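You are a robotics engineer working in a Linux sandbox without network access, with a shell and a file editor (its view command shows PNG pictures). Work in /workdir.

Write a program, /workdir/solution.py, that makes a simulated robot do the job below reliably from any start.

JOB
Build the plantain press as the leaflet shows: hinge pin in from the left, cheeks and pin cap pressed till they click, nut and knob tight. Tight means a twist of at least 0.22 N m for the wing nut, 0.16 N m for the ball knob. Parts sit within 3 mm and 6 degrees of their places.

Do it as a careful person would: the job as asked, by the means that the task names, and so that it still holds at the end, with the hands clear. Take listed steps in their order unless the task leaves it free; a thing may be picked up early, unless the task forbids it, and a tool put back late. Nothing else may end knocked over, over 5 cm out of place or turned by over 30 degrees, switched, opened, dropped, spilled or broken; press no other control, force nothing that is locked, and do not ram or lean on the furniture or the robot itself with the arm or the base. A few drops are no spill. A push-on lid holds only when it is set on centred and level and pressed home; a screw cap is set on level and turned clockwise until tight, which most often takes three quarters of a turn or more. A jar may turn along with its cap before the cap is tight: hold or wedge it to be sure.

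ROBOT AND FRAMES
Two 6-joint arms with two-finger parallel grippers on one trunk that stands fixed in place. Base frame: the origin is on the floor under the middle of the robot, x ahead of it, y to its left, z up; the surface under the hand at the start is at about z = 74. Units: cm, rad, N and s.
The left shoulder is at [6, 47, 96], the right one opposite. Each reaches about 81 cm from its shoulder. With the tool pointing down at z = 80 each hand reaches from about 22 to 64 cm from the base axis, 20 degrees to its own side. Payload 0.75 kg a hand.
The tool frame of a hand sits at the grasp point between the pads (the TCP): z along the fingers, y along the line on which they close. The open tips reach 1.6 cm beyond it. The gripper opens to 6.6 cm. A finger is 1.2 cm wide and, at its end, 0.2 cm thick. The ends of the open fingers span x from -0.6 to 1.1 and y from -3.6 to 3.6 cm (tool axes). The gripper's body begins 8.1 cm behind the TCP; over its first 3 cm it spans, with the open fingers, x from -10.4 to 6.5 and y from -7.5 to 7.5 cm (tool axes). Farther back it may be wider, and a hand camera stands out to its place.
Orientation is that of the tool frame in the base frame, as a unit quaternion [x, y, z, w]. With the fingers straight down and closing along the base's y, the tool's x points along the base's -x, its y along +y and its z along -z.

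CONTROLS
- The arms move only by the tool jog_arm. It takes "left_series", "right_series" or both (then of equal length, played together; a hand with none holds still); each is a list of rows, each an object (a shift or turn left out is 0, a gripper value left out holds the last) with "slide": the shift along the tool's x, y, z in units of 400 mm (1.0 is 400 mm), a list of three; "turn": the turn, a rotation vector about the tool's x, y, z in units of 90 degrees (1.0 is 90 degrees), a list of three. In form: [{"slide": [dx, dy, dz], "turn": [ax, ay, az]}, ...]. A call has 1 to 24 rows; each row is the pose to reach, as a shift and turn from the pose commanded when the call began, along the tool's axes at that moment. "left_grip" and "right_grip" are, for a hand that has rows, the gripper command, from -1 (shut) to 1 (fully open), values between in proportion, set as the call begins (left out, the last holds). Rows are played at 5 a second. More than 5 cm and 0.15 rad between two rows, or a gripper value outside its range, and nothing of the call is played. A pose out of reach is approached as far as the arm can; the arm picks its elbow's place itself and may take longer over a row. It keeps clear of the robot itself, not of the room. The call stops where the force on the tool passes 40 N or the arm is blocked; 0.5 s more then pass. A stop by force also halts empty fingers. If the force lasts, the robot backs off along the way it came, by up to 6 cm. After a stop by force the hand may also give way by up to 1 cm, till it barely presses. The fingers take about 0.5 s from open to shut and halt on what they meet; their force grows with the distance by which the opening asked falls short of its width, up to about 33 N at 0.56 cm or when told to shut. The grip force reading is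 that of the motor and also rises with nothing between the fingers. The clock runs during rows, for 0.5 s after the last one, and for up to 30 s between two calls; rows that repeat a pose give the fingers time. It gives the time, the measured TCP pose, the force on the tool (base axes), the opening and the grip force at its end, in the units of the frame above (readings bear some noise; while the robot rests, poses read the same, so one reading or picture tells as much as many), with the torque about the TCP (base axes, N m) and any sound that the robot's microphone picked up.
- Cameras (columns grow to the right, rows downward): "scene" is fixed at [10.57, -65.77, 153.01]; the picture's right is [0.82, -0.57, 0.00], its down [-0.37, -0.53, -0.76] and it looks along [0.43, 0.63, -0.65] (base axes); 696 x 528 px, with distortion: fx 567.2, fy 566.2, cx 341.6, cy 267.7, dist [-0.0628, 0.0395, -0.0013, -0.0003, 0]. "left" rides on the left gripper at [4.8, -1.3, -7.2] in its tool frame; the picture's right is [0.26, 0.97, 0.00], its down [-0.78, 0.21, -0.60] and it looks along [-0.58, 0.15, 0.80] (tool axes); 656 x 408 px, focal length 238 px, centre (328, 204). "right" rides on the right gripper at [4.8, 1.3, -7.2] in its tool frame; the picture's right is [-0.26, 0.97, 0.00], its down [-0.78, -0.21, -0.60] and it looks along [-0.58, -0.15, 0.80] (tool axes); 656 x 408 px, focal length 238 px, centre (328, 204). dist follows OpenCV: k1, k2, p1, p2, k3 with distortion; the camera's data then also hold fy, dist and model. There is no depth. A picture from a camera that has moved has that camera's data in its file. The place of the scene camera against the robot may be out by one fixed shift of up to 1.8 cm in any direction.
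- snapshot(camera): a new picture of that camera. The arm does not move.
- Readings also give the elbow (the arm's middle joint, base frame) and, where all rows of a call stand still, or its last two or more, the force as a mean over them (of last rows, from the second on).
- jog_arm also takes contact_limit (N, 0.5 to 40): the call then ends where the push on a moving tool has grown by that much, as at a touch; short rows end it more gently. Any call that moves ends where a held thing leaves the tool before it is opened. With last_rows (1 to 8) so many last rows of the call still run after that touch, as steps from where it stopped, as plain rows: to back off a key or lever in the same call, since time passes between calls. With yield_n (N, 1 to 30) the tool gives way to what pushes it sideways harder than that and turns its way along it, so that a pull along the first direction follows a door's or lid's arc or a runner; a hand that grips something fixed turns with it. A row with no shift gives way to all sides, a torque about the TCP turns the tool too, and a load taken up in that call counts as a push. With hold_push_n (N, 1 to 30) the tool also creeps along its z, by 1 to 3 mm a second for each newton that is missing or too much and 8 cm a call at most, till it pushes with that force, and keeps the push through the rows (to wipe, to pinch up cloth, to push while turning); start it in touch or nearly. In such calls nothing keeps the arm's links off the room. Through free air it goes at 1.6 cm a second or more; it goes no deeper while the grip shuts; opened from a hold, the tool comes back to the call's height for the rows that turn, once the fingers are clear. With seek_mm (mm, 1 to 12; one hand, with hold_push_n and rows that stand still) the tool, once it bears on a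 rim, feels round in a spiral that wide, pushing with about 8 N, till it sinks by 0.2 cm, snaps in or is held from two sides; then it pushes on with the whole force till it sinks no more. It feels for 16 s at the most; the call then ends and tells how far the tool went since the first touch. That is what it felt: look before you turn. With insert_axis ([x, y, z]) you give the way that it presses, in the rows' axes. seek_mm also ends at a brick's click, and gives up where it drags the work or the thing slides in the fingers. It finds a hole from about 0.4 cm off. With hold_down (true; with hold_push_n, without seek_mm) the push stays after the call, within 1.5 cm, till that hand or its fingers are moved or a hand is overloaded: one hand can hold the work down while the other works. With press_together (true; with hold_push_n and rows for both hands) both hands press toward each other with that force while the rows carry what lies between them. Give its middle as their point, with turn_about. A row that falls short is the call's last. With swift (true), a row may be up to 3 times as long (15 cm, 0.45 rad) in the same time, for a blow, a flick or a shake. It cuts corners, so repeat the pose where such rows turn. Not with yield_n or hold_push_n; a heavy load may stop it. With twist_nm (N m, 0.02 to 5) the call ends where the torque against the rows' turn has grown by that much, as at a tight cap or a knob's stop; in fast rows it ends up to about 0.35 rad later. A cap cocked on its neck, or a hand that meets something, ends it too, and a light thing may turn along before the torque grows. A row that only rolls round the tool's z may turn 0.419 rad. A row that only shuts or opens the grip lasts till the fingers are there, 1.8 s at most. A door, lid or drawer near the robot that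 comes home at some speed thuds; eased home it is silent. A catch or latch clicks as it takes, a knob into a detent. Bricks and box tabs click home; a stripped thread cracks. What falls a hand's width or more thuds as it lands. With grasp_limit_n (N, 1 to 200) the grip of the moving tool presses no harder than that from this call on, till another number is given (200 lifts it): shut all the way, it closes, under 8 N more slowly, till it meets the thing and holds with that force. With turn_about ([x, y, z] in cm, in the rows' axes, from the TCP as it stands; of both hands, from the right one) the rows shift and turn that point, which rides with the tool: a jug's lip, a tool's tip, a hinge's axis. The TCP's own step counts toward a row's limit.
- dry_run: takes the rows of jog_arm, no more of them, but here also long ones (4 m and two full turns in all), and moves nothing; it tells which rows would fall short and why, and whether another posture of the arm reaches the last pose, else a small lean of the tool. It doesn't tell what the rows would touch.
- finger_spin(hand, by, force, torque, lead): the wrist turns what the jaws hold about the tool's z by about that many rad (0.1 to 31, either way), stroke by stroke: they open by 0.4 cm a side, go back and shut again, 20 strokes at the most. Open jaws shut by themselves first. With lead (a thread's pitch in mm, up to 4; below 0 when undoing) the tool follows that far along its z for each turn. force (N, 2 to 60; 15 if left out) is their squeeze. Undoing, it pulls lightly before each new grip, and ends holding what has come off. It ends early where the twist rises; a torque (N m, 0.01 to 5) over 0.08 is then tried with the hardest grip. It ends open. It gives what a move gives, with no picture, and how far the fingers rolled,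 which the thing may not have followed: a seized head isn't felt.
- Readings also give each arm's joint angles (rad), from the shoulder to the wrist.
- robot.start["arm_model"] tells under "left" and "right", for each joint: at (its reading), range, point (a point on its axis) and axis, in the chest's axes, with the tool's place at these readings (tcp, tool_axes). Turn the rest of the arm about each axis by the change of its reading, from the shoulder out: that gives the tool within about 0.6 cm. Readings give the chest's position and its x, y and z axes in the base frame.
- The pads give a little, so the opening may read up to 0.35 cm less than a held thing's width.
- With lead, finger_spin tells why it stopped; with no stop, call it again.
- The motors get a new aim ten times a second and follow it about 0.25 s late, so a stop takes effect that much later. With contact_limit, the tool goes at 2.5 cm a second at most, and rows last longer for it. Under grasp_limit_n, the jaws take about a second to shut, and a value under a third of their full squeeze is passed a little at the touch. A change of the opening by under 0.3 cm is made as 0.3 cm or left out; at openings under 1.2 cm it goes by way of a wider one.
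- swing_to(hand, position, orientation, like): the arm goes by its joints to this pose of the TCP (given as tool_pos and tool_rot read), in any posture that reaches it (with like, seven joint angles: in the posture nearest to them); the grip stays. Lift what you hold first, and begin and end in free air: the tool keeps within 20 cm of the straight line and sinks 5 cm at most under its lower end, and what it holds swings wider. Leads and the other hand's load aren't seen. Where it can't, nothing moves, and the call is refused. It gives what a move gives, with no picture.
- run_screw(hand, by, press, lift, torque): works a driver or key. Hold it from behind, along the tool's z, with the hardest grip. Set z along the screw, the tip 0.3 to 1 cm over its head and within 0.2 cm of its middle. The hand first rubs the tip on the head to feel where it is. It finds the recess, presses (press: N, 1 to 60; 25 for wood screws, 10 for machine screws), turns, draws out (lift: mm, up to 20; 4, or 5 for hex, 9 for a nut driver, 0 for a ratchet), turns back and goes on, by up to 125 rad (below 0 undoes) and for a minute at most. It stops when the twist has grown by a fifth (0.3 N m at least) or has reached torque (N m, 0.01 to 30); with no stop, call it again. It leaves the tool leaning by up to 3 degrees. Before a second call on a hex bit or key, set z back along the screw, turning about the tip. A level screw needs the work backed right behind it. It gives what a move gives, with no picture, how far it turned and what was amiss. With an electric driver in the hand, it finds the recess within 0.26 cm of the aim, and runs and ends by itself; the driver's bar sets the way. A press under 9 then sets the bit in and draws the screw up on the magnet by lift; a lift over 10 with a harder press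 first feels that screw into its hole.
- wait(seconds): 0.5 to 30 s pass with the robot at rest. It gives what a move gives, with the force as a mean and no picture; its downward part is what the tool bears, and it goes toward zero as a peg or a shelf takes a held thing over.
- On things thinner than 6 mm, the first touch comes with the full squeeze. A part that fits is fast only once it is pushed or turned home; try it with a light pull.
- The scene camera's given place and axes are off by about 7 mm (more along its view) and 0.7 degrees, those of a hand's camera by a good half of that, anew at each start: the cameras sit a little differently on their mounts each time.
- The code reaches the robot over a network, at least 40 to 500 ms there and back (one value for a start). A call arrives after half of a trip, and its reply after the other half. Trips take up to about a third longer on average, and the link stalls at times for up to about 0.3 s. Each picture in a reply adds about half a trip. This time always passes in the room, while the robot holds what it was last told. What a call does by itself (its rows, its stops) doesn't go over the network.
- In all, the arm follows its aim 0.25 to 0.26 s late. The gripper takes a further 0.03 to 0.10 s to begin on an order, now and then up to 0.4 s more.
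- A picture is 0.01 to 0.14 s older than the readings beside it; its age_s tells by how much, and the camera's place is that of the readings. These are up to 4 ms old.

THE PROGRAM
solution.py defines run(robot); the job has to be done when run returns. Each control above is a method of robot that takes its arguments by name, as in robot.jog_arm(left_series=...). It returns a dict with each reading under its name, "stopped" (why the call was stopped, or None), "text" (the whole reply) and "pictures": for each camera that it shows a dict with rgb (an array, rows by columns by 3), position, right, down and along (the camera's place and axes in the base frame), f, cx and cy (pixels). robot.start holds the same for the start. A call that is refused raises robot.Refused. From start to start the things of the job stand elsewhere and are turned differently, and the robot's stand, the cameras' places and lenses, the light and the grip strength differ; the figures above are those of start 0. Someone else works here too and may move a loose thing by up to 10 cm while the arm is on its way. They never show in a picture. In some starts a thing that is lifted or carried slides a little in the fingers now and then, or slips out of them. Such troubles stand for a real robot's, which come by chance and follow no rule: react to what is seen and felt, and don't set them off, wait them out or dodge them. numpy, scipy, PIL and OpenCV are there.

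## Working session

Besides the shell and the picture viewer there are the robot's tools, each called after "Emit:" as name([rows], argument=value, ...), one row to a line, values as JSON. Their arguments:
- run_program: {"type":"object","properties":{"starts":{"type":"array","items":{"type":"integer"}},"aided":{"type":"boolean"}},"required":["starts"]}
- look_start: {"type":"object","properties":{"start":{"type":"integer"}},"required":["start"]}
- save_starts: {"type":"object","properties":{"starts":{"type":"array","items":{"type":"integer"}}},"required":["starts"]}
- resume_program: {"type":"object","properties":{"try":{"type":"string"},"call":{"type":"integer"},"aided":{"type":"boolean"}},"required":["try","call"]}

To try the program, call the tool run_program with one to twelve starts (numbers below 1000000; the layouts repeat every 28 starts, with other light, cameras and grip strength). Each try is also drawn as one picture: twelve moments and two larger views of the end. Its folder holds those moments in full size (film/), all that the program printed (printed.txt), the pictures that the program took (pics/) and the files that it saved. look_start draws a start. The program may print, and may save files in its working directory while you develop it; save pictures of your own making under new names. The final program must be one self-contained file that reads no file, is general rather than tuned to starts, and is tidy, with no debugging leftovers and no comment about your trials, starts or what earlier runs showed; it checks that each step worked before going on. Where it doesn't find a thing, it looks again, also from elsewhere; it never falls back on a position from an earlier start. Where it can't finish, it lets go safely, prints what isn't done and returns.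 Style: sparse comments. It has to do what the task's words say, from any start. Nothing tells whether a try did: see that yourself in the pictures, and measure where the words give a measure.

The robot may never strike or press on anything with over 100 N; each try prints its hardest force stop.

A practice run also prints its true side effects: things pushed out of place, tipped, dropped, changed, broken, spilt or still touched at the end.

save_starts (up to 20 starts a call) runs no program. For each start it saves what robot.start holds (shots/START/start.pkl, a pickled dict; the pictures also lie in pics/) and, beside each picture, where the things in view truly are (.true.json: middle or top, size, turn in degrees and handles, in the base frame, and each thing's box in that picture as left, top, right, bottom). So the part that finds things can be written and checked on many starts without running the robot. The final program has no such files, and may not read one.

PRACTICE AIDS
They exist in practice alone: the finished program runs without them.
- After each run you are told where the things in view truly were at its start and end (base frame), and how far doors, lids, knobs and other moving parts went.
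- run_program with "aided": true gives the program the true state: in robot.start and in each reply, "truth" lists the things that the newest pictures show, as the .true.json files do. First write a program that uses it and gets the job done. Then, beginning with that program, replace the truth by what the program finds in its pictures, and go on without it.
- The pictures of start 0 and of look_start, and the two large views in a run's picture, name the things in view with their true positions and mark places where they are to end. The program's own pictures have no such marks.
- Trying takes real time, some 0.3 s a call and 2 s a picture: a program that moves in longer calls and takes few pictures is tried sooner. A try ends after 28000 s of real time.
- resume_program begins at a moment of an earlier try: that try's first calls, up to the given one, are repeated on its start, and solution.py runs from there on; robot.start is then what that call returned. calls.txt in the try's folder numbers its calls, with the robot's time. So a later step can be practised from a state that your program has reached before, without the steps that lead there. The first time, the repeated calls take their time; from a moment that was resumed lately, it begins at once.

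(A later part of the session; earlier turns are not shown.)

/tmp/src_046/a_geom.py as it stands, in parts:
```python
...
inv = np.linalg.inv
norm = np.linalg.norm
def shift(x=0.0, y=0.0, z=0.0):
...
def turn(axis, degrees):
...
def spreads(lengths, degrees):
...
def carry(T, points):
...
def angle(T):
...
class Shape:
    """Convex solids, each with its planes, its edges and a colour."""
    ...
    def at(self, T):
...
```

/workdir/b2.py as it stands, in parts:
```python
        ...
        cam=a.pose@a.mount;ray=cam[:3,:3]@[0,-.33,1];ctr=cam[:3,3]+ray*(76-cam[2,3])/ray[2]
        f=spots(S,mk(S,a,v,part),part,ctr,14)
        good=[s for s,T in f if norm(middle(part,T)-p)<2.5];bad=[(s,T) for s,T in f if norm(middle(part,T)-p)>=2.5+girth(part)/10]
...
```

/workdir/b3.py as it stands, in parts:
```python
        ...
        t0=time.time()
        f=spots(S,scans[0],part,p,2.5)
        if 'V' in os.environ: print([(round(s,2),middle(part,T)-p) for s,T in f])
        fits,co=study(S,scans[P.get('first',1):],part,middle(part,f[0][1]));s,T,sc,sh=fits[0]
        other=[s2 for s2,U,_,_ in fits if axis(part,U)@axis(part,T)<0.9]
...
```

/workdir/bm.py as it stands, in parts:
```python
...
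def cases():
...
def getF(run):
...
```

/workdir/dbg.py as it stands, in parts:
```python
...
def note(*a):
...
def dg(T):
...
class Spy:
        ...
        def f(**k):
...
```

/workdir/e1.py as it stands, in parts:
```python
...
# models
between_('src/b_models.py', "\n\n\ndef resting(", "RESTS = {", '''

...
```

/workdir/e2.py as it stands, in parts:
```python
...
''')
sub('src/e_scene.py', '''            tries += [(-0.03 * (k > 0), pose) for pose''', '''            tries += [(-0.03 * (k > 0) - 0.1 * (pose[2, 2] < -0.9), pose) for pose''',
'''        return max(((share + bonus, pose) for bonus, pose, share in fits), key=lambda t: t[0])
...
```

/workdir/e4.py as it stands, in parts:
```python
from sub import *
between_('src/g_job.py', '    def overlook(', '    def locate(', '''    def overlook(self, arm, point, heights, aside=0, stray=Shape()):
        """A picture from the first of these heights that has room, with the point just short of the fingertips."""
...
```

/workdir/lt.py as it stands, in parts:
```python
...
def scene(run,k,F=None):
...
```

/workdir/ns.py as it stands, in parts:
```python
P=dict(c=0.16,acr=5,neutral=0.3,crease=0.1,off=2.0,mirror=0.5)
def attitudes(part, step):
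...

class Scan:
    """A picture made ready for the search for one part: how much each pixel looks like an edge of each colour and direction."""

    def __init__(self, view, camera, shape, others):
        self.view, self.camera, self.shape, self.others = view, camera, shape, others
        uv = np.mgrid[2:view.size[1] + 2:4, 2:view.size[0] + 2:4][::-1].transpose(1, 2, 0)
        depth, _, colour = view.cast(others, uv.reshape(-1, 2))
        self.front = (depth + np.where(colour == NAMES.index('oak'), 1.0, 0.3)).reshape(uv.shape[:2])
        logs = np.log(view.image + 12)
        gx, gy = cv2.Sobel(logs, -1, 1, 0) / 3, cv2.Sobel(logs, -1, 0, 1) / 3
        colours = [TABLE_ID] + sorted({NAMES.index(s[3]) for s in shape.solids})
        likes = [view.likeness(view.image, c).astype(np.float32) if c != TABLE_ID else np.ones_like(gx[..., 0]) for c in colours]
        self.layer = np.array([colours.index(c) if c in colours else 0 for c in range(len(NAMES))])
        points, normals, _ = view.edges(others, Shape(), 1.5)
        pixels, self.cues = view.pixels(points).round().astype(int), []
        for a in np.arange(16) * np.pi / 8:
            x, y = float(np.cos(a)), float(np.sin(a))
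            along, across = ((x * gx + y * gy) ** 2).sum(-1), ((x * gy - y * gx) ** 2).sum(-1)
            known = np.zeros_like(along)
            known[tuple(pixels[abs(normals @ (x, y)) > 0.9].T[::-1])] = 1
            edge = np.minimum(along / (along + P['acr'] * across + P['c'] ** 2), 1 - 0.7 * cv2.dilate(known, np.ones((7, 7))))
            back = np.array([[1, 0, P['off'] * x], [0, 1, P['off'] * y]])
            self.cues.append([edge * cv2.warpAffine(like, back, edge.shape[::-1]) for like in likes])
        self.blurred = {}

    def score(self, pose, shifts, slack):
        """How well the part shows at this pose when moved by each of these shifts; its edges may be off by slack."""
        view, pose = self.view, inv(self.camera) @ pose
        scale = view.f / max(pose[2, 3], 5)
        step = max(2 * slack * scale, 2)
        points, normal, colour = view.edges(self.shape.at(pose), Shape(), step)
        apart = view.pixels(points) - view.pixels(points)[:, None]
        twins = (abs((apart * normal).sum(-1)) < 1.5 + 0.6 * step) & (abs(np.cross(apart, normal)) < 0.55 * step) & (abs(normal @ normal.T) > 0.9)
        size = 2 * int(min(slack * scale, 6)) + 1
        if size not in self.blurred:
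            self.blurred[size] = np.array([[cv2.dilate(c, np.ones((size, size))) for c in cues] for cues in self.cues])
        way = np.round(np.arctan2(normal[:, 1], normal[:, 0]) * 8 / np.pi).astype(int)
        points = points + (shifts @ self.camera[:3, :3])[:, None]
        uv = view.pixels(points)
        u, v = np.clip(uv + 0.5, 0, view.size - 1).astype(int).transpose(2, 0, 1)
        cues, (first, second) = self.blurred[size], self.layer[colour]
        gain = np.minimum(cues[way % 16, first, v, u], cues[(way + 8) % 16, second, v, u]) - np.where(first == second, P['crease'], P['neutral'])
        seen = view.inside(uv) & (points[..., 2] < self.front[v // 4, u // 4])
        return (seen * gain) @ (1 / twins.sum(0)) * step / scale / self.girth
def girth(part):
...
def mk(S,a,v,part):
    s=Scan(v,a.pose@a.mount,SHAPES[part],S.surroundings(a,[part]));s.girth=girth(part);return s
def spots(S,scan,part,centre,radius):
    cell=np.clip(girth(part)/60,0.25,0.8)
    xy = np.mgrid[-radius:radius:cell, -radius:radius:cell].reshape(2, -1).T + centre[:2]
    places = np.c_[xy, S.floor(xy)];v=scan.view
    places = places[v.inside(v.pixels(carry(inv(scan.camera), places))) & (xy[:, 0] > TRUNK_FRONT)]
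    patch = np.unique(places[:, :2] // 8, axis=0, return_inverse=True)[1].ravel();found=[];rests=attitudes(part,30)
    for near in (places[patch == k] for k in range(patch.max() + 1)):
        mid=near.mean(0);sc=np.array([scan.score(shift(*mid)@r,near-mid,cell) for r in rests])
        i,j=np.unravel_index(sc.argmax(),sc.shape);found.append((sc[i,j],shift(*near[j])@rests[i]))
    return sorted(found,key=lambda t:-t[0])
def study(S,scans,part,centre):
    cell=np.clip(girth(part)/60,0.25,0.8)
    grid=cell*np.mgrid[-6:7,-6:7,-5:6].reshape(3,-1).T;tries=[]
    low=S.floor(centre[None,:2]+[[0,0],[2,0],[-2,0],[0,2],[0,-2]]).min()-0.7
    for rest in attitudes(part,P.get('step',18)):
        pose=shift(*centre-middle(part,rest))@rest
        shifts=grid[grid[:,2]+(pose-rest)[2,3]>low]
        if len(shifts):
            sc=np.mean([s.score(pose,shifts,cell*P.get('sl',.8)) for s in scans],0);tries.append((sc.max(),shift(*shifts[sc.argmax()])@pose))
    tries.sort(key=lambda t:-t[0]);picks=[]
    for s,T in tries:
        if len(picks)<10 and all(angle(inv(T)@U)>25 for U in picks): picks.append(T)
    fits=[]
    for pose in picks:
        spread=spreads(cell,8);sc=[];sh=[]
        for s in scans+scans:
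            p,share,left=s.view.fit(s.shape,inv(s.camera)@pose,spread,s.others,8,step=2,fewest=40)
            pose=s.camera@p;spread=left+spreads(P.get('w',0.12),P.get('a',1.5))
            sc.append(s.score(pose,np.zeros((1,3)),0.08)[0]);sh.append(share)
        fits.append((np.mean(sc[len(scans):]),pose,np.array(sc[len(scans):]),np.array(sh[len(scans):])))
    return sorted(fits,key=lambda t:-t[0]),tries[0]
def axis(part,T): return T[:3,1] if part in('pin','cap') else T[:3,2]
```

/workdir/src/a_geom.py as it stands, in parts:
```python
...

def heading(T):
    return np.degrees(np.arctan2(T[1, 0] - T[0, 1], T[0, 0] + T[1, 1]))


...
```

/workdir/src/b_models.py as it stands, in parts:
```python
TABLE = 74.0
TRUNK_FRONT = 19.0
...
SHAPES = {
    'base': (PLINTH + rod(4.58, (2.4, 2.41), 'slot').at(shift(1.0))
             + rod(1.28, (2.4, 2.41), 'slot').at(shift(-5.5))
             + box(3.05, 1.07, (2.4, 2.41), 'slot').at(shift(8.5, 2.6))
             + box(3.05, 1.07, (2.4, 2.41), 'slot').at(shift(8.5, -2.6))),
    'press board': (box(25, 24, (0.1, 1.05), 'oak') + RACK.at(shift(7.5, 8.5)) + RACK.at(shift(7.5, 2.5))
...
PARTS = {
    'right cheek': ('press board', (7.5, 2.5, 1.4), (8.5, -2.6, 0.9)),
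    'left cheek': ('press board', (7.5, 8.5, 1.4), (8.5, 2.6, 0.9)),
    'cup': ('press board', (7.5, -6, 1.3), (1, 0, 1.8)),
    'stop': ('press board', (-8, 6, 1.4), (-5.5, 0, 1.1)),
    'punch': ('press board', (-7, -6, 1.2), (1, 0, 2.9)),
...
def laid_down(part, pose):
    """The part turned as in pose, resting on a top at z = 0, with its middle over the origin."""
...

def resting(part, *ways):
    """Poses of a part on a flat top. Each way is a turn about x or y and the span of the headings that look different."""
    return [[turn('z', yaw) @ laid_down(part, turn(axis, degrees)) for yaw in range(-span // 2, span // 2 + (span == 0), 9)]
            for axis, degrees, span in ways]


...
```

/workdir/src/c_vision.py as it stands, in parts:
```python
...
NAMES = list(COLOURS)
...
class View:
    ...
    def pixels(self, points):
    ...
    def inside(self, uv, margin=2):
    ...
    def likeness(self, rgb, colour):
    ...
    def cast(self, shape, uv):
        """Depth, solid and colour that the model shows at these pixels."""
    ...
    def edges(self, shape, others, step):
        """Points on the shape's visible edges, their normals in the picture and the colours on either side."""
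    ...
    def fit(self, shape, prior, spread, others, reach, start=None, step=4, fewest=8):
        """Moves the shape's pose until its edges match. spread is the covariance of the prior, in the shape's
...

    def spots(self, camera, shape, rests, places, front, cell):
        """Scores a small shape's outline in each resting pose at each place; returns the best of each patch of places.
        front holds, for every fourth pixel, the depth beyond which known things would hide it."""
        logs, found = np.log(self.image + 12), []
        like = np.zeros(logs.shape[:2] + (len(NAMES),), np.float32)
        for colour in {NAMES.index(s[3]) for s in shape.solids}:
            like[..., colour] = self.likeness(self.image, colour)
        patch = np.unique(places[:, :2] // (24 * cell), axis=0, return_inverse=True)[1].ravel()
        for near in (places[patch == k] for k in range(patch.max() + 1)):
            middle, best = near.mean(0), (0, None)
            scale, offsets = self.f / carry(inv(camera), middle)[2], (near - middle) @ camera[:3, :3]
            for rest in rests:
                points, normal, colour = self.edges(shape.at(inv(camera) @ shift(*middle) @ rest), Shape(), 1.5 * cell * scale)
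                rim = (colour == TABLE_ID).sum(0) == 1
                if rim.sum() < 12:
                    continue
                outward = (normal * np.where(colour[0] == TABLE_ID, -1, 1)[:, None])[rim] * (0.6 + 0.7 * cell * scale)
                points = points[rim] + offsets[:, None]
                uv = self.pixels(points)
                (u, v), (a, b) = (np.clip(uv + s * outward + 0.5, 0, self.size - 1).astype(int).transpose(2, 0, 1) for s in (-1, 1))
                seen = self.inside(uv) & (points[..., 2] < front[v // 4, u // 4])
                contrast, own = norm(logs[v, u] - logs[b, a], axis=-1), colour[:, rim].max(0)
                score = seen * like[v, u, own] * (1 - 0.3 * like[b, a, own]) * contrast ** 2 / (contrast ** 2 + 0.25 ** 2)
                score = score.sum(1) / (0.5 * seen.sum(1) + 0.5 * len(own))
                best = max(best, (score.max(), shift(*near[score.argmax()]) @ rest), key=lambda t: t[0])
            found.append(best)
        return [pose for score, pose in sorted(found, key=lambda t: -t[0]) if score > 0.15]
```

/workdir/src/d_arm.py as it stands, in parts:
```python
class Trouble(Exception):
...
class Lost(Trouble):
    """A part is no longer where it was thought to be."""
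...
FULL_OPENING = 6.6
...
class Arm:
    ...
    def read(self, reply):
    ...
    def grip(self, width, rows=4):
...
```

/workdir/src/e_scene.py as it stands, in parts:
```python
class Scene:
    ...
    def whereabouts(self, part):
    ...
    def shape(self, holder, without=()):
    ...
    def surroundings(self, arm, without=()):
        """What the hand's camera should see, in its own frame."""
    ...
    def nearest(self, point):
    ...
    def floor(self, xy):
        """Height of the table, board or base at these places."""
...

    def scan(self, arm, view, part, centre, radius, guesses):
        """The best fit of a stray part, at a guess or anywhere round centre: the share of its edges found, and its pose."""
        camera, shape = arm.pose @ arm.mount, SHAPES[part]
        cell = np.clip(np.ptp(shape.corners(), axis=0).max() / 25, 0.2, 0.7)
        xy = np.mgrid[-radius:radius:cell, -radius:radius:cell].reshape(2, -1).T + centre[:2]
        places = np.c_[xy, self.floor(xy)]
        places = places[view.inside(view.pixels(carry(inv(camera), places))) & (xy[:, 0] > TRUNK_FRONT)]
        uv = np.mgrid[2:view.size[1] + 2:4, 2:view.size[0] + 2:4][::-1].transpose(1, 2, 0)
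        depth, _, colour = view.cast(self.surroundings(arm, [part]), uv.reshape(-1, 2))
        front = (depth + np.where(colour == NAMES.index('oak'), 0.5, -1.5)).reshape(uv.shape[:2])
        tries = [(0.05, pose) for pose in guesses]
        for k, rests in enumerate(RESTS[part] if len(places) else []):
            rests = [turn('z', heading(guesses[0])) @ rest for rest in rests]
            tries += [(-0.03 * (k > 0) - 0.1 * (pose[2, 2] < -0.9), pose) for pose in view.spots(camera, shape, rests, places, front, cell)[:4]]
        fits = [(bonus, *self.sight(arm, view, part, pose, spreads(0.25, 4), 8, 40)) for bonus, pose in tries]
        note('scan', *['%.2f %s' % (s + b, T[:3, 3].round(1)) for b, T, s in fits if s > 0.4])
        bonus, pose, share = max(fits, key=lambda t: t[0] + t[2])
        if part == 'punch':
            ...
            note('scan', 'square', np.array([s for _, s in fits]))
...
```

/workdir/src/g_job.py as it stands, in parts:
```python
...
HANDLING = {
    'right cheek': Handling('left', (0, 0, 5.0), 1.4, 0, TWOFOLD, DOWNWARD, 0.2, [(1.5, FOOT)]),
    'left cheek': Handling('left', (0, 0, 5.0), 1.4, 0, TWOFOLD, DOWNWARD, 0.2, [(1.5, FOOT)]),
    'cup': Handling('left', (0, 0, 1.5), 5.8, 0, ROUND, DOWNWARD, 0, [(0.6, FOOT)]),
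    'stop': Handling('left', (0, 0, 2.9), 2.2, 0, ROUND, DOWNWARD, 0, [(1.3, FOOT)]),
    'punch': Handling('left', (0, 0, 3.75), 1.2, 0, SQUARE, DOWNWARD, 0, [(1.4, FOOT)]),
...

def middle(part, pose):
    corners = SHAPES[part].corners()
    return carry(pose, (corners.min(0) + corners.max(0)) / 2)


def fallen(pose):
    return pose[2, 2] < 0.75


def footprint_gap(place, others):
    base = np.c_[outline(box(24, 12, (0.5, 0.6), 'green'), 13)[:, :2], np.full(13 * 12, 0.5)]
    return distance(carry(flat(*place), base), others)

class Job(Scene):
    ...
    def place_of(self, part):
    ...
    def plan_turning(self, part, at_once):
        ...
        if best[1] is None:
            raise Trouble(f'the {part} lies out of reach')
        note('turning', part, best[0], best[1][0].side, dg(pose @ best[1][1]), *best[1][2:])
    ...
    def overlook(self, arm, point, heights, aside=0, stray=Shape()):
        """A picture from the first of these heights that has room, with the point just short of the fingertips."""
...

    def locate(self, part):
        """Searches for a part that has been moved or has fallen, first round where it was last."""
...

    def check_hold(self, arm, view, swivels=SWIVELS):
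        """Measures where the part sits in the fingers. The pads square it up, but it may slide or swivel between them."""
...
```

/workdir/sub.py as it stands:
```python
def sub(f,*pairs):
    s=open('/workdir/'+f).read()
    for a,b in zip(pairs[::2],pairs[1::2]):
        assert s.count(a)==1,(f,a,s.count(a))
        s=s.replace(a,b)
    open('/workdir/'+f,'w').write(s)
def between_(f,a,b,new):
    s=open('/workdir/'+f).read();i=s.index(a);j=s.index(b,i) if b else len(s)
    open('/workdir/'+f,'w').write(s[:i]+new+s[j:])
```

```bash
cd /workdir; python3 - <<'E'
from sub import *
sub('ns.py',"abs(np.cross(apart, normal)) < 0.55 * step","norm(apart, axis=-1) ** 2 - across ** 2 < 0.3 * step ** 2",
"        twins = (abs((apart * normal).sum(-1)) <","        across = (apart * normal).sum(-1)\n        twins = (abs(across) <",
"(1 / twins.sum(0))","((1 + P['inner'] * (first != second) * (first * second > 0)) / twins.sum(0))","mirror=0.5","inner=1.0,lean=0.08",
"def spots(S,scan,part,centre,radius):","def spots(S,scans,part,centre,radius):\n    scan=scans[0]",
"[scan.score(shift(*mid)@r,near-mid,cell) for r in rests]","[np.mean([s.score(shift(*mid)@r,near-mid,cell) for s in scans],0) for r in rests]",
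"np.mgrid[-6:7,-6:7,-5:6]","np.mgrid[-4:5,-4:5,-4:5]",
"fits.append((np.mean(sc[len(scans):]),","fits.append((np.mean(sc[len(scans):])-P['lean']*2*abs(axis(part,pose)[2])*norm(axis(part,pose)[:2]),",
"tries.append((sc.max(),","tries.append((sc.max()-P['lean']*2*abs(axis(part,pose)[2])*norm(axis(part,pose)[:2]),")
sub('b3.py',"f=spots(S,scans[0],part,p,2.5)","f=spots(S,scans[:1],part,p,2.5);f=spots(S,scans[1:],part,middle(part,f[0][1]),4)")
sub('b2.py',"spots(S,mk(S,a,v,part),","spots(S,[mk(S,a,v,part)],")
sub('b4.py',"spots(S,scans[0],","spots(S,scans,")
E
export OMP_NUM_THREADS=1; (python3 b3.py a cheek stop cup pin punch > /tmp/o1 2>&1 &  python3 b3.py b nut washer cap knob > /tmp/o2 2>&1; wait); cat /tmp/o1 /tmp/o2 | sort -k2,2 -s
```

```text
6 cap tilt 0 178 coarse 0.66 fine 0.61 next 0.50 [-0.12 -0.04  0.  ] [0.66 0.56] [0.94 1.  ] 2.2s
12 cap tilt 90 90 coarse 0.55 fine 0.41 next 0.34 [-0.35 -0.15 -0.06] [0.4  0.41] [0.77 1.  ] 2.3s
19 cap tilt 90 87 coarse 0.67 fine 0.56 next 0.52 [ 0.12 -0.28  0.13] [0.47 0.66] [0.96 0.89] 2.3s
24 cap tilt 90 89 coarse 0.57 fine 0.40 next 0.34 [ 1.3   0.53 -0.56] [0.43 0.37] [0.82 0.8 ] 1.8s
31 cap tilt 90 66 coarse 0.72 fine 0.58 next 0.55 [ 0.3  -0.38 -0.48] [0.64 0.63] [0.98 1.  ] 2.0s
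37 cap tilt 180 2 coarse 0.80 fine 0.70 next 0.54 [-0.54  0.24 -0.05] [0.8  0.61] [0.86 0.95] 2.3s
44 cap tilt 90 89 coarse 0.42 fine 0.31 next 0.21 [ 0.29 -0.24 -0.07] [0.26 0.36] [0.98 0.96] 2.4s
51 cap tilt 0 178 coarse 0.63 fine 0.53 next 0.47 [0.13 0.05 0.06] [0.51 0.55] [0.98 0.97] 1.8s
58 cap tilt 90 89 coarse 0.58 fine 0.54 next 0.51 [-0.2   0.13 -0.04] [0.5  0.57] [0.8  0.87] 1.8s
13 cup tilt 0 0 coarse 1.00 fine 1.17 next 0.55 [-0.43  0.25 -0.05] [1.15 1.19] [0.88 0.91] 4.0s
38 cup tilt 0 0 coarse 1.06 fine 1.19 next 0.71 [ 0.01 -0.26 -0.06] [1.12 1.26] [0.9  0.87] 3.5s
45 cup tilt 180 0 coarse 1.15 fine 0.87 next 0.85 [ 0.37 -0.08 -0.55] [0.76 0.98] [0.68 0.77] 3.8s
8 knob tilt 78 76 coarse 0.48 fine 0.49 next 0.38 [ 0.02  0.12 -0.01] [0.55 0.51] [1. 1.] 2.4s
14 knob tilt 74 72 coarse 0.42 fine 0.40 next 0.32 [-0.44 -0.04 -0.01] [0.38 0.51] [0.99 1.  ] 2.4s
26 knob tilt 78 77 coarse 0.53 fine 0.54 next 0.36 [ 0.57  0.51 -0.04] [0.54 0.61] [1. 1.] 2.6s
32 knob tilt 77 77 coarse 0.37 fine 0.29 next 0.16 [-0.07 -0.54  0.03] [0.31 0.34] [0.91 0.78] 2.4s
39 knob tilt 77 83 coarse 0.49 fine 0.50 next 0.44 [-0.17 -0.06 -0.18] [0.59 0.45] [0.92 1.  ] 2.5s
46 knob tilt 77 75 coarse 0.43 fine 0.44 next 0.33 [ 0.23 -0.15  0.05] [0.55 0.42] [1. 1.] 2.8s
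53 knob tilt 0 0 coarse 0.38 fine 0.35 next 0.24 [ 0.05  0.16 -0.01] [0.35 0.36] [0.96 0.98] 2.6s
60 knob tilt 0 0 coarse 0.39 fine 0.39 next 0.27 [-0.35  0.17  0.04] [0.31 0.48] [0.93 1.  ] 2.6s
15 left cheek tilt 90 89 coarse 0.73 fine 0.63 next 0.54 [ 0.41  0.15 -0.03] [0.77 0.5 ] [0.82 0.7 ] 15.8s
27 left cheek tilt 121 120 coarse 0.86 fine 0.73 next 0.39 [ 0.58  0.53 -0.01] [0.8 0.8] [0.88 0.89] 12.5s
47 left cheek tilt 60 60 coarse 0.38 fine 0.66 next -0.01 [-0.26  0.3   0.06] [0.6  0.87] [0.57 0.75] 16.6s
4 nut tilt 0 0 coarse 0.40 fine 0.33 next 0.03 [-0.02  0.04 -0.02] [0.35 0.3 ] [0.64 0.41] 13.6s
11 nut tilt 0 0 coarse 0.57 fine 0.46 next 0.16 [-0.37 -0.15  0.03] [0.52 0.4 ] [0.59 0.45] 15.6s
17 nut tilt 180 179 coarse 0.70 fine 0.70 next 0.60 [ 0.12 -0.27  0.21] [0.67 0.73] [0.91 0.82] 12.5s
22 nut tilt 82 84 coarse 0.55 fine 0.51 next 0.13 [0.1  0.99 0.26] [0.36 0.69] [0.48 0.84] 13.3s
29 nut tilt 85 84 coarse 0.58 fine 0.59 next 0.24 [-0.18 -0.34  0.29] [0.67 0.55] [0.89 0.86] 13.5s
35 nut tilt 18 17 coarse 0.71 fine 0.68 next 0.23 [-0.5   0.33 -0.19] [0.64 0.81] [0.78 0.87] 13.9s
42 nut tilt 0 1 coarse 0.58 fine 0.51 next 0.14 [ 0.32 -0.09  0.1 ] [0.54 0.49] [0.72 0.61] 17.0s
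49 nut tilt 0 1 coarse 0.56 fine 0.54 next 0.20 [-0.06  0.16  0.1 ] [0.69 0.4 ] [0.83 0.59] 17.2s
56 nut tilt 124 123 coarse 0.72 fine 0.66 next 0.43 [-0.28  0.11  0.05] [0.65 0.82] [0.85 0.89] 12.5s
25 pin tilt 94 83 coarse 0.56 fine 0.57 next 0.40 [ 0.39  0.65 -0.19] [0.48 0.69] [0.67 0.71] 2.1s
59 pin tilt 103 74 coarse 0.58 fine 0.40 next 0.32 [-0.47  0.42 -0.25] [0.47 0.41] [0.83 0.9 ] 1.9s
7 punch tilt 65 65 coarse 0.78 fine 0.70 next 0.27 [ 0.28  0.13 -0.07] [0.78 0.73] [0.77 0.84] 2.9s
52 punch tilt 90 89 coarse 0.68 fine 0.67 next 0.02 [-0.17  0.09 -0.03] [0.5  0.84] [0.92 0.9 ] 2.9s
0 right cheek tilt 90 89 coarse 0.98 fine 1.08 next 0.49 [ 0.28  0.63 -0.11] [1.17 0.99] [0.97 0.99] 8.9s
2 right cheek tilt 90 89 coarse 0.78 fine 0.87 next 0.25 [1.04 0.73 0.02] [0.84 0.9 ] [0.84 0.82] 16.1s
9 right cheek tilt 96 95 coarse 0.86 fine 0.92 next 0.66 [-0.36  0.71 -0.22] [1.2  0.66] [0.99 0.89] 8.4s
20 right cheek tilt 90 21 coarse 0.28 fine 0.19 next 0.04 [1.46 0.45 2.01] [ 0.78 -0.29] [0.91 0.01] 15.7s
33 right cheek tilt 90 88 coarse 0.87 fine 0.89 next 0.67 [ 0.14 -0.59 -0.02] [0.79 0.99] [0.95 0.97] 7.9s
40 right cheek tilt 90 90 coarse 0.86 fine 0.78 next 0.45 [0.89 0.72 0.02] [0.97 0.59] [0.99 0.98] 12.4s
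54 right cheek tilt 90 88 coarse 0.83 fine 0.77 next 0.34 [-0.36  1.22 -0.1 ] [0.74 0.82] [0.9  0.72] 11.4s
1 stop tilt 90 87 coarse 0.70 fine 0.69 next 0.41 [ 0.36  0.11 -0.03] [0.72 0.68] [0.98 0.95] 2.6s
3 stop tilt 90 85 coarse 0.64 fine 0.69 next 0.40 [0.97 0.53 0.04] [0.69 0.72] [0.96 0.8 ] 2.4s
10 stop tilt 90 85 coarse 0.62 fine 0.61 next 0.37 [-0.26  0.35 -0.15] [0.57 0.66] [0.92 0.97] 2.4s
16 stop tilt 91 89 coarse 0.70 fine 0.70 next 0.41 [0.35 0.13 0.12] [0.65 0.76] [0.96 0.93] 2.8s
21 stop tilt 90 87 coarse 0.70 fine 0.64 next 0.41 [ 0.74  0.34 -0.02] [0.69 0.61] [0.99 0.98] 2.5s
28 stop tilt 90 87 coarse 0.58 fine 0.62 next 0.34 [ 0.8   0.31 -0.1 ] [0.64 0.6 ] [1.   0.96] 2.5s
34 stop tilt 90 86 coarse 0.64 fine 0.59 next 0.30 [ 0.32 -0.49 -0.06] [0.65 0.56] [0.95 0.9 ] 2.5s
41 stop tilt 90 86 coarse 0.70 fine 0.69 next 0.42 [-0.05  1.23 -0.29] [0.62 0.77] [0.93 0.99] 2.7s
48 stop tilt 90 85 coarse 0.57 fine 0.48 next 0.37 [-0.32  0.36 -0.13] [0.42 0.57] [0.76 0.82] 2.7s
55 stop tilt 90 86 coarse 0.57 fine 0.57 next 0.34 [-0.34  0.99 -0.15] [0.54 0.61] [0.88 0.93] 2.6s
5 washer tilt 0 1 coarse 0.70 fine 0.75 next 0.00 [-0.09  0.12  0.11] [0.74 0.78] [1.   0.95] 2.1s
18 washer tilt 0 0 coarse 0.67 fine 0.69 next 0.35 [ 0.1  -0.18  0.29] [0.7  0.69] [0.82 0.76] 2.5s
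23 washer tilt 0 0 coarse 0.70 fine 0.66 next 0.45 [-0.09  0.89  0.21] [0.67 0.66] [0.72 0.66] 2.4s
30 washer tilt 18 19 coarse 0.71 fine 0.73 next 0.27 [ 0.   -0.35  0.23] [0.78 0.78] [0.97 0.97] 1.8s
36 washer tilt 0 3 coarse 0.75 fine 0.71 next 0.00 [-0.52  0.27  0.19] [0.67 0.78] [0.99 0.97] 2.3s
43 washer tilt 10 10 coarse 0.63 fine 0.65 next 0.48 [ 0.28 -0.15  0.22] [0.62 0.74] [0.95 0.94] 2.1s
50 washer tilt 0 3 coarse 0.71 fine 0.71 next 0.63 [0.05 0.09 0.33] [0.74 0.69] [0.95 0.98] 2.4s
57 washer tilt 0 1 coarse 0.76 fine 0.73 next 0.00 [-0.22  0.11  0.13] [0.75 0.73] [0.98 0.99] 2.2s
```

```bash
cd /workdir; python3 - <<'E'
from sub import *
sub('ns.py',"fits.append((np.mean(sc[len(scans):])-","fits.append((np.mean(sc[len(scans):])+0.4*(np.mean(sh[len(scans):])-.8)-","lean=0.08","lean=0.1")
sub('b3.py',"fits,co=study(S,scans[P.get('first',1):],part,middle(part,f[0][1]))","fits,co=study(S,scans[P.get('first',1):],part,p if 'T' in os.environ else middle(part,f[0][1]))")
E
export OMP_NUM_THREADS=1; (V=1 T=1 python3 b3.py a 20 cup > /tmp/o1 2>&1 &  python3 b3.py b cap > /tmp/o2 2>&1; wait); cat /tmp/o1 /tmp/o2; python3 show.py 059_start16 1 None 18 19 20
```

```text
[(np.float64(0.89), array([-0.27,  0.26,  0.  ])), (np.float64(0.22), array([-0.37, -1.54,  0.67])), (np.float64(0.14), array([ 1.67, -0.9 ,  1.62])), (np.float64(0.12), array([ 1.67, -2.46,  0.42]))]
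13 cup tilt 0 0 coarse 1.02 fine 1.22 next 0.53 [-0.43  0.25 -0.05] [1.18 1.18] [0.88 0.91] 4.5s
[(np.float64(0.34), array([3.82, 2.8 , 1.08])), (np.float64(0.15), array([ 1.6 , -1.4 , -0.52])), (np.float64(0.09), array([-0.87, -0.16, -0.03])), (np.float64(0.08), array([-1.29, -1.4 , -0.03]))]
20 right cheek tilt 90 21 coarse 0.36 fine 0.05 next 0.02 [1.47 0.46 2.01] [ 0.8  -0.29] [0.91 0.01] 13.3s
[(np.float64(0.87), array([ 0.12, -0.27,  0.  ])), (np.float64(0.55), array([ 0.12, -1.05,  0.  ])), (np.float64(0.44), array([-1.57,  0.19,  0.93])), (np.float64(0.32), array([-1.57, -1.12,  0.93]))]
38 cup tilt 0 0 coarse 1.04 fine 1.23 next 0.00 [ 0.01 -0.26 -0.06] [1.16 1.23] [0.9  0.89] 3.5s
[(np.float64(0.89), array([ 0.24, -0.1 ,  0.93])), (np.float64(0.21), array([ 2.06, -1.2 ,  1.62])), (np.float64(0.04), array([-0.27,  3.08,  1.62])), (np.float64(-0.01), array([3.88, 3.16, 2.48]))]
45 cup tilt 180 176 coarse 1.13 fine 0.95 next 0.83 [ 0.39 -0.1  -0.08] [0.87 0.9 ] [0.99 1.  ] 3.6s
6 cap tilt 0 178 coarse 0.66 fine 0.67 next 0.42 [-0.12 -0.04  0.  ] [0.66 0.56] [0.94 1.  ] 2.4s
12 cap tilt 90 90 coarse 0.53 fine 0.44 next 0.30 [-0.35 -0.15 -0.06] [0.4  0.41] [0.77 1.  ] 2.1s
19 cap tilt 90 87 coarse 0.67 fine 0.61 next 0.49 [ 0.12 -0.28  0.13] [0.47 0.66] [0.96 0.89] 2.5s
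24 cap tilt 90 89 coarse 0.55 fine 0.40 next 0.35 [ 1.3   0.53 -0.56] [0.43 0.37] [0.82 0.8 ] 1.7s
31 cap tilt 90 66 coarse 0.72 fine 0.64 next 0.59 [ 0.3  -0.38 -0.48] [0.64 0.63] [0.98 1.  ] 2.4s
37 cap tilt 180 2 coarse 0.80 fine 0.74 next 0.56 [-0.54  0.24 -0.05] [0.8  0.61] [0.86 0.95] 2.1s
44 cap tilt 90 89 coarse 0.41 fine 0.37 next 0.21 [ 0.29 -0.24 -0.07] [0.26 0.36] [0.98 0.96] 2.0s
51 cap tilt 0 178 coarse 0.61 fine 0.60 next 0.40 [0.13 0.05 0.06] [0.51 0.56] [0.98 0.97] 2.1s
58 cap tilt 90 89 coarse 0.57 fine 0.55 next 0.52 [-0.2   0.13 -0.04] [0.5  0.57] [0.8  0.87] 2.3s
```

View /workdir/v/a.png

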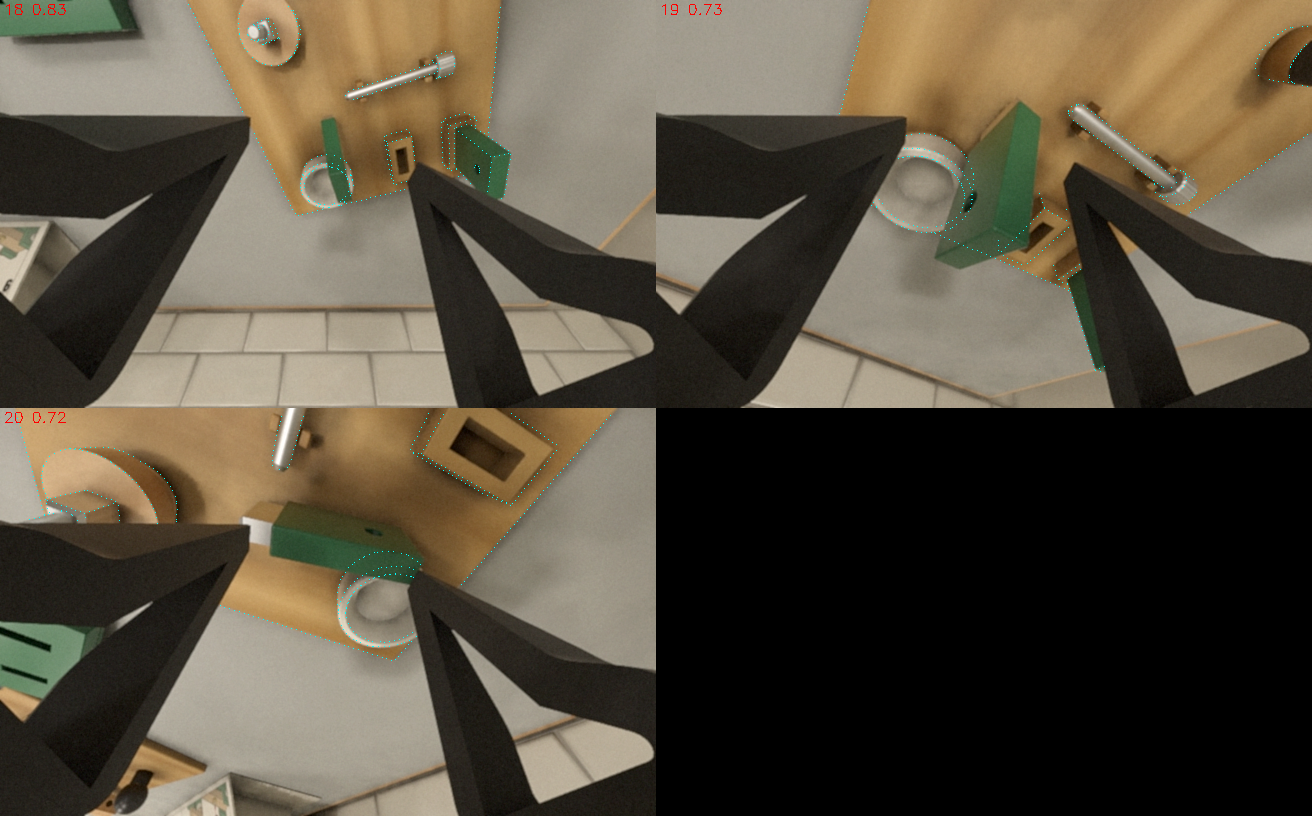

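```bash
cd /workdir; python3 - <<'E'
from sub import *
between_('src/b_models.py',"def resting(part",None,'''def middle(part, pose):
    corners = SHAPES[part].corners()
    return carry(pose, (corners.min(0) + corners.max(0)) / 2)


def attitudes(part, step):
    """The turns of a part that look different, about step degrees apart, each laid down."""
    span = {'lever': 360, 'left cheek': 180, 'right cheek': 180, 'nut': 180, 'punch': 90}.get(part, 1)
    return [turn('z', yaw) @ laid_down(part, turn('x', tilt - 90 * (part in ('pin', 'cap'))) @ turn('z', spin))
            for tilt in range(0, 181, step) for spin in range(0, span, step)
            for yaw in np.linspace(0, 360, int(360 / step * np.sin(np.radians(tilt))) + 1, endpoint=False)]
''')
sub('src/g_job.py','''def middle(part, pose):
    corners = SHAPES[part].corners()
    return carry(pose, (corners.min(0) + corners.max(0)) / 2)


''','')
between_('src/c_vision.py',"\n    def spots(self",None,'''
class Scan:
    """A picture made ready for the search for a stray part: how much each pixel looks like an edge
    of each direction and of each of the part's colours. Edges of known things count for nothing."""

    def __init__(self, view, camera, shape, others):
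        self.view, self.camera, self.shape, self.others = view, camera, shape, others
        self.girth = 2 * np.sort(np.ptp(shape.corners(), axis=0))[1:].sum()
        self.cell = np.clip(self.girth / 60, 0.25, 0.8)
        uv = np.mgrid[2:view.size[1] + 2:4, 2:view.size[0] + 2:4][::-1].transpose(1, 2, 0)
        depth, _, colour = view.cast(others, uv.reshape(-1, 2))
        self.front = (depth + np.where(colour == NAMES.index('oak'), 1.0, 0.3)).reshape(uv.shape[:2])
        colours = sorted({NAMES.index(s[3]) for s in shape.solids})
        self.layer = np.array([colours.index(c) + 1 if c in colours else 0 for c in range(len(NAMES))])
        likes = [view.likeness(view.image, c).astype(np.float32) for c in colours]
        gx, gy = (cv2.Sobel(np.log(view.image + 12), -1, *order) / 3 for order in ((1, 0), (0, 1)))
        points, normals, _ = view.edges(others, Shape(), 1.5)
        self.cues, self.widened = [], {}
        for x, y in [(np.cos(a), np.sin(a)) for a in np.arange(16, dtype=np.float32) * np.pi / 8]:
            along, across = ((x * gx + y * gy) ** 2).sum(-1), ((x * gy - y * gx) ** 2).sum(-1)
            known = np.zeros_like(along)
            known[tuple(view.pixels(points[abs(normals @ (x, y)) > 0.9]).round().astype(int).T[::-1])] = 0.7
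            edge = np.minimum(along / (along + 5 * across + 0.16 ** 2), 1 - cv2.dilate(known, np.ones((7, 7))))
            behind = np.array([[1, 0, 2 * x], [0, 1, 2 * y]])
            self.cues.append([edge] + [edge * cv2.warpAffine(like, behind, edge.shape[::-1]) for like in likes])

    def score(self, pose, shifts, slack):
        """How much of the part shows at this pose, moved by each of the shifts; its edges may be off by slack."""
        view, pose = self.view, inv(self.camera) @ pose
        scale = view.f / max(pose[2, 3], 5)
        step, size = max(2 * slack * scale, 2), 2 * int(min(slack * scale, 6)) + 1
        if size not in self.widened:
            self.widened[size] = np.array([[cv2.dilate(c, np.ones((size, size))) for c in cues] for cues in self.cues])
        points, normal, colour = view.edges(self.shape.at(pose), Shape(), step)
        apart, (first, second) = view.pixels(points) - view.pixels(points)[:, None], self.layer[colour]
        across = (apart * normal).sum(-1)
        twins = (abs(across) < 1.5 + 0.6 * step) & ((apart ** 2).sum(-1) - across ** 2 < 0.3 * step ** 2)
        weight = (1 + (first != second) * (first * second > 0)) / (twins & (abs(normal @ normal.T) > 0.9)).sum(0)
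        way = np.round(np.arctan2(normal[:, 1], normal[:, 0]) * 8 / np.pi).astype(int)
        points = points + (shifts @ self.camera[:3, :3])[:, None]
        uv, cues = view.pixels(points), self.widened[size]
        u, v = np.clip(uv + 0.5, 0, view.size - 1).astype(int).transpose(2, 0, 1)
        gain = np.minimum(cues[way % 16, first, v, u], cues[(way + 8) % 16, second, v, u]) - np.where(first == second, 0.1, 0.3)
        seen = view.inside(uv) & (points[..., 2] < self.front[v // 4, u // 4])
        return (seen * gain) @ weight * step / scale / self.girth


def best_first(tries):
    return sorted(tries, key=lambda t: -t[0])


def rank(scans, poses, shifts):
    """Each pose at the shift where it shows best, with its score."""
    scores = [np.mean([scan.score(pose, shifts, scan.cell) for scan in scans], 0) for pose in poses]
    return best_first((score.max(), shift(*shifts[score.argmax()]) @ pose) for score, pose in zip(scores, poses))


def refine(scans, pose):
    """Fits a part to several pictures in turn; returns its score and its pose."""
    spread, scores = spreads(scans[0].cell, 8), []
    for scan in 2 * scans:
        pose, share, left = scan.view.fit(scan.shape, inv(scan.camera) @ pose, spread, scan.others, 8, step=2, fewest=40)
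        pose, spread = scan.camera @ pose, left + spreads(0.12, 1.5)
        scores.append(scan.score(pose, np.zeros((1, 3)), 0.08)[0] + 0.4 * (share - 0.8))
    return np.mean(scores[len(scans):]), pose
''')
between_('src/e_scene.py',"    def scan(self",None,'''    def spots(self, scans, part, centre, radius, guesses):
        """Likely poses of a stray part, at the guesses or anywhere round centre, with their scores."""
        cell, view, rests = scans[0].cell, scans[0].view, attitudes(part, 30)
        xy = np.mgrid[-radius:radius:cell, -radius:radius:cell].reshape(2, -1).T + centre[:2]
        places = np.c_[xy, self.floor(xy)]
        if 'lever' in self.home:
            places = np.r_[places, carry(self.whereabouts('lever'), np.mgrid[-13:9:cell, -1.5:1.6:cell, 2.2:3].reshape(3, -1).T)]
        places = places[view.inside(view.pixels(carry(inv(scans[0].camera), places))) & (places[:, 0] > TRUNK_FRONT)]
        found = [(score + 0.1, pose) for score, pose in rank(scans, guesses, cell * lattice(2))]
        for patch in np.unique(places // 8, axis=0):
            near = places[(places // 8 == patch).all(1)]
            found.append(rank(scans, [shift(*near.mean(0)) @ rest for rest in rests], near - near.mean(0))[0])
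        return best_first(found)

    def study(self, scans, part, centre, guesses):
        """The score and pose of a stray part that close pictures show near centre. It may lean any way, but seldom does."""
        def likely(score, pose):
            axis = pose[:3, 1 if part in ('pin', 'cap') else 2]
            return score - 0.2 * abs(axis[2]) * norm(axis[:2]), pose

        centre, picks = middle(part, self.spots(scans, part, centre, 4, guesses)[0][1]), []
        poses = [shift(*centre - middle(part, rest)) @ rest for rest in attitudes(part, 18)]
        for _, pose in best_first(likely(*t) for t in rank(scans, poses, scans[0].cell * lattice(4))):
            if len(picks) < 10 and all(angle(inv(pose) @ pick) > 25 for pick in picks):
                picks.append(pose)
        fits = [refine(scans, pose) for pose in guesses if norm(middle(part, pose) - centre) < 2]
        fits = [(score + 0.06, pose) for score, pose in fits] + [refine(scans, pose) for pose in picks]
        note('study', *['%.2f %s' % (s, T[:3, 1 if part in ('pin', 'cap') else 2].round(1)) for s, T in fits[:6]])
        score, pose = best_first(likely(*t) for t in fits)[0]
        gap = carry(pose, SHAPES[part].corners())[:, 2].min() - self.floor(centre[None, :2])[0]
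        return score, shift(z=-gap * (abs(gap) < 0.4)) @ pose
''')
sub('src/a_geom.py','''def heading(T):''','''def lattice(n):
    return np.mgrid[-n:n + 1, -n:n + 1, -n:n + 1].reshape(3, -1).T


def heading(T):''')
between_('src/g_job.py',"    def locate(self","    def check_hold",'''    def scan(self, part, point, heights, aside=0, stray=Shape()):
        arm = getattr(self, HANDLING[part].side)
        if norm((point - arm.points[1])[:2]) > 64:
            arm = min(self.left, self.right, key=lambda a: norm(point - a.points[1]))
        arm.grip(FULL_OPENING, 1)
        view = self.overlook(arm, point, heights, aside, stray)
        return Scan(view, arm.pose @ arm.mount, SHAPES[part], self.surroundings(arm))

    def locate(self, part):
        """Searches for a part that has been moved or has fallen, first round where it was last."""
        how, last, (board, place, _) = HANDLING[part], self.lost[part], PARTS[part]
        near = [middle(part, last) + (x, y, 0) for x, y in ((0, 0), (-8, 0), (8, 0), (0, -14), (0, 14))]
        far = [np.array([x, y, TABLE]) for x in (32, 48, 64) for y in (-32, -12, 8, 28, 48, 64)]
        guesses = [self.pose(board) @ shift(*place), self.place_of(part) @ shift(*np.multiply(how.way, -how.short)), last]
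        studied = [(0, shift())]
        for count, centre in enumerate(near + sorted(far, key=lambda p: norm(p - near[0]))):
            centre[0], enough = max(centre[0], TRUNK_FRONT + 6), max(0.32 - 0.03 * count, 0.17)
            for score, pose in self.spots([self.scan(part, centre, [19])], part, centre, 14, guesses)[:3]:
                point = middle(part, pose)
                note('spot', part, count, score, point)
                if score > enough > studied[0][0] and all(norm(middle(part, T) - point) > 2 for _, T in studied):
                    scans = [self.scan(part, point, (8, 11, 14, 18), aside, SHAPES[part].at(pose)) for aside in (50, -50)]
                    studied = best_first(studied + [self.study(scans, part, point, guesses)])
                    note('locate', part, count, studied[0][0], dg(studied[0][1]))
            score, pose = studied[0]
            if score > enough:
                holder = self.nearest(middle(part, pose))
                self.sits[part] = holder, inv(self.pose(holder)) @ pose
                del self.lost[part]
                return
        raise Trouble(f'the {part} is nowhere to be seen')

''')
sub('src/g_job.py',"raise Trouble(f'the {part} lies out of reach')","raise Lost(f'the {part} lies out of reach', part, pose)")
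E
cat > b5.py <<'E'
exec(open('/workdir/bm.py').read())
C=cases();want=sys.argv[1:]
def axis(part,T): return T[:3,1] if part in('pin','cap') else T[:3,2]
for i,c in enumerate(C):
    t=c['truth'];part=c['part'];p=np.array(t['centre'])
    if any(w in part or w==str(i) for w in want):
        scans=[]
        for k in c['views'][-3:]:
            S,a,v=scene(c['run'],k,getF(c['run']));S.sits.pop(part,None);scans.append(Scan(v,a.pose@a.mount,SHAPES[part],S.surroundings(a)))
        t0=time.time();board,place,_=PARTS[part];guesses=[S.pose(board)@shift(*place),S.pose('base')@shift(*PARTS[part][2]),c['last']]
        cam=scans[0].camera;ray=cam[:3,:3]@[0,-.33,1];ctr=cam[:3,3]+ray*(76-cam[2,3])/ray[2]
        f=S.spots(scans[:1],part,ctr,14,guesses)
        good=[(s,T) for s,T in f if norm(middle(part,T)-p)<3];bad=[(s,T) for s,T in f if norm(middle(part,T)-p)>=4]
        if not good: print(i,part,'none');continue
        s,T=S.study(scans[1:],part,middle(part,good[0][1]),guesses)
        print(i,part,'wide %.2f bad %.2f'%(good[0][0],bad[0][0]),'tilt %d %d'%(t['tilt'],np.degrees(np.arccos(axis(part,T)[2]))),'score %.2f'%s,middle(part,T)-p,'%.0fs'%(time.time()-t0),flush=True)
E
export OMP_NUM_THREADS=1; (python3 b5.py cheek stop cup pin punch > /tmp/o1 2>&1 &  python3 b5.py nut washer cap knob > /tmp/o2 2>&1; wait); cat /tmp/o1 /tmp/o2 | sort -k2,2 -s
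```

```text
6 cap wide 0.60 bad 0.00 tilt 0 178 score 0.68 [-0.12 -0.04  0.01] 4s
12 cap wide 0.67 bad 0.10 tilt 90 90 score 0.43 [-0.36 -0.15 -0.01] 4s
19 cap wide 0.58 bad 0.00 tilt 90 86 score 0.61 [ 0.12 -0.28  0.02] 5s
24 cap wide 0.59 bad 0.10 tilt 90 88 score 0.40 [ 1.47  0.38 -0.71] 4s
31 cap wide 0.59 bad 0.00 tilt 90 66 score 0.63 [ 0.29 -0.39 -0.47] 3s
37 cap wide 0.76 bad 0.00 tilt 180 1 score 0.74 [-0.52  0.24  0.01] 4s
44 cap wide 0.50 bad 0.10 tilt 90 89 score 0.38 [ 0.31 -0.25 -0.01] 3s
51 cap wide 0.56 bad 0.01 tilt 0 178 score 0.60 [0.13 0.05 0.01] 4s
58 cap wide 0.54 bad 0.00 tilt 90 90 score 0.55 [-0.19  0.13 -0.01] 4s
13 cup wide 0.78 bad 0.28 tilt 0 0 score 1.22 [-0.43  0.25  0.02] 6s
38 cup wide 0.80 bad 0.19 tilt 0 0 score 1.23 [ 0.01 -0.26  0.03] 6s
45 cup wide 0.83 bad 0.63 tilt 180 176 score 0.93 [ 0.39 -0.11  0.17] 5s
8 knob wide 0.48 bad 0.10 tilt 78 76 score 0.56 [0.02 0.12 0.06] 4s
14 knob wide 0.42 bad 0.14 tilt 74 72 score 0.47 [-0.44 -0.04  0.  ] 5s
26 knob wide 0.55 bad 0.10 tilt 78 77 score 0.61 [0.57 0.51 0.03] 5s
32 knob wide 0.49 bad 0.10 tilt 77 79 score 0.30 [-0.02 -0.54  0.05] 4s
39 knob wide 0.60 bad 0.19 tilt 77 76 score 0.53 [-0.16 -0.07  0.05] 3s
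46 knob wide 0.53 bad 0.10 tilt 77 76 score 0.51 [ 0.24 -0.16  0.06] 4s
53 knob wide 0.38 bad 0.10 tilt 0 0 score 0.42 [ 0.05  0.16 -0.03] 5s
60 knob wide 0.42 bad 0.10 tilt 0 0 score 0.46 [-0.36  0.17 -0.01] 4s
15 left cheek wide 0.39 bad 0.33 tilt 90 89 score 0.60 [0.41 0.15 0.01] 25s
27 left cheek wide 0.73 bad 0.39 tilt 121 119 score 0.75 [ 0.58  0.53 -0.02] 24s
47 left cheek wide 0.78 bad 0.11 tilt 60 59 score 0.58 [-0.28  0.31 -0.21] 23s
4 nut wide 0.48 bad 0.25 tilt 0 0 score 0.23 [-0.03  0.04 -0.07] 31s
11 nut wide 0.43 bad 0.37 tilt 0 0 score 0.35 [-0.37 -0.15 -0.07] 28s
17 nut wide 0.55 bad 0.21 tilt 180 179 score 0.73 [ 0.12 -0.28 -0.05] 30s
22 nut wide 0.47 bad 0.18 tilt 82 89 score 0.48 [0.19 1.05 0.03] 31s
29 nut wide 0.62 bad 0.31 tilt 85 84 score 0.63 [-0.18 -0.34  0.08] 28s
35 nut wide 0.50 bad 0.18 tilt 18 17 score 0.68 [-0.49  0.33 -0.06] 29s
42 nut wide 0.41 bad 0.50 tilt 0 1 score 0.45 [ 0.32 -0.09 -0.06] 25s
49 nut wide 0.50 bad 0.44 tilt 0 1 score 0.50 [-0.06  0.16 -0.05] 28s
56 nut wide 0.70 bad 0.22 tilt 124 122 score 0.68 [-0.27  0.11  0.02] 32s
25 pin wide 0.66 bad 0.29 tilt 94 85 score 0.54 [0.41 0.62 0.  ] 4s
59 pin wide 0.50 bad 0.19 tilt 103 74 score 0.42 [-0.47  0.41  0.1 ] 4s
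7 punch wide 0.84 bad 0.27 tilt 65 64 score 0.80 [0.3  0.11 0.05] 13s
52 punch wide 0.57 bad 0.10 tilt 90 89 score 0.71 [-0.16  0.09  0.04] 12s
0 right cheek wide 0.86 bad 0.13 tilt 90 89 score 1.14 [0.28 0.63 0.01] 26s
2 right cheek wide 0.96 bad 0.40 tilt 90 89 score 0.88 [1.04 0.73 0.04] 23s
9 right cheek wide 0.82 bad 0.10 tilt 96 95 score 0.97 [-0.36  0.71 -0.09] 26s
20 right cheek wide 0.31 bad 0.17 tilt 90 21 score 0.05 [1.48 0.45 2.09] 24s
33 right cheek wide 0.78 bad 0.36 tilt 90 89 score 0.96 [ 0.13 -0.59  0.04] 25s
40 right cheek wide 0.66 bad 0.19 tilt 90 89 score 0.86 [0.86 0.73 0.04] 22s
54 right cheek wide 0.72 bad 0.10 tilt 90 88 score 0.79 [-0.36  1.22  0.2 ] 25s
1 stop wide 0.66 bad 0.04 tilt 90 87 score 0.76 [0.36 0.11 0.04] 4s
3 stop wide 0.69 bad 0.09 tilt 90 85 score 0.71 [0.96 0.54 0.06] 5s
10 stop wide 0.56 bad 0.10 tilt 90 87 score 0.66 [-0.3   0.36  0.04] 5s
16 stop wide 0.80 bad 0.10 tilt 91 88 score 0.75 [0.36 0.12 0.03] 5s
21 stop wide 0.60 bad 0.07 tilt 90 89 score 0.72 [0.75 0.34 0.  ] 4s
28 stop wide 0.58 bad 0.10 tilt 90 90 score 0.69 [0.78 0.35 0.01] 4s
34 stop wide 0.53 bad 0.10 tilt 90 86 score 0.64 [ 0.32 -0.49  0.06] 4s
41 stop wide 0.63 bad 0.10 tilt 90 86 score 0.74 [-0.05  1.23  0.05] 5s
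48 stop wide 0.43 bad 0.04 tilt 90 85 score 0.47 [-0.31  0.37  0.07] 5s
55 stop wide 0.77 bad 0.10 tilt 90 87 score 0.61 [-0.36  0.99  0.04] 5s
5 washer wide 0.63 bad 0.26 tilt 0 0 score 0.81 [-0.08  0.12  0.07] 3s
18 washer wide 0.62 bad 0.40 tilt 0 0 score 0.68 [ 0.11 -0.18  0.06] 5s
23 washer wide 0.64 bad 0.47 tilt 0 1 score 0.62 [-0.08  0.89  0.09] 5s
30 washer wide 0.70 bad 0.28 tilt 18 19 score 0.78 [ 0.   -0.35  0.09] 4s
36 washer wide 0.85 bad 0.20 tilt 0 4 score 0.78 [-0.52  0.29  0.16] 4s
43 washer wide 0.60 bad 0.17 tilt 10 12 score 0.67 [ 0.26 -0.15  0.04] 4s
50 washer wide 0.74 bad 0.31 tilt 0 3 score 0.77 [0.05 0.09 0.13] 4s
57 washer wide 0.86 bad 0.10 tilt 0 2 score 0.81 [-0.23  0.11  0.11] 4s
```

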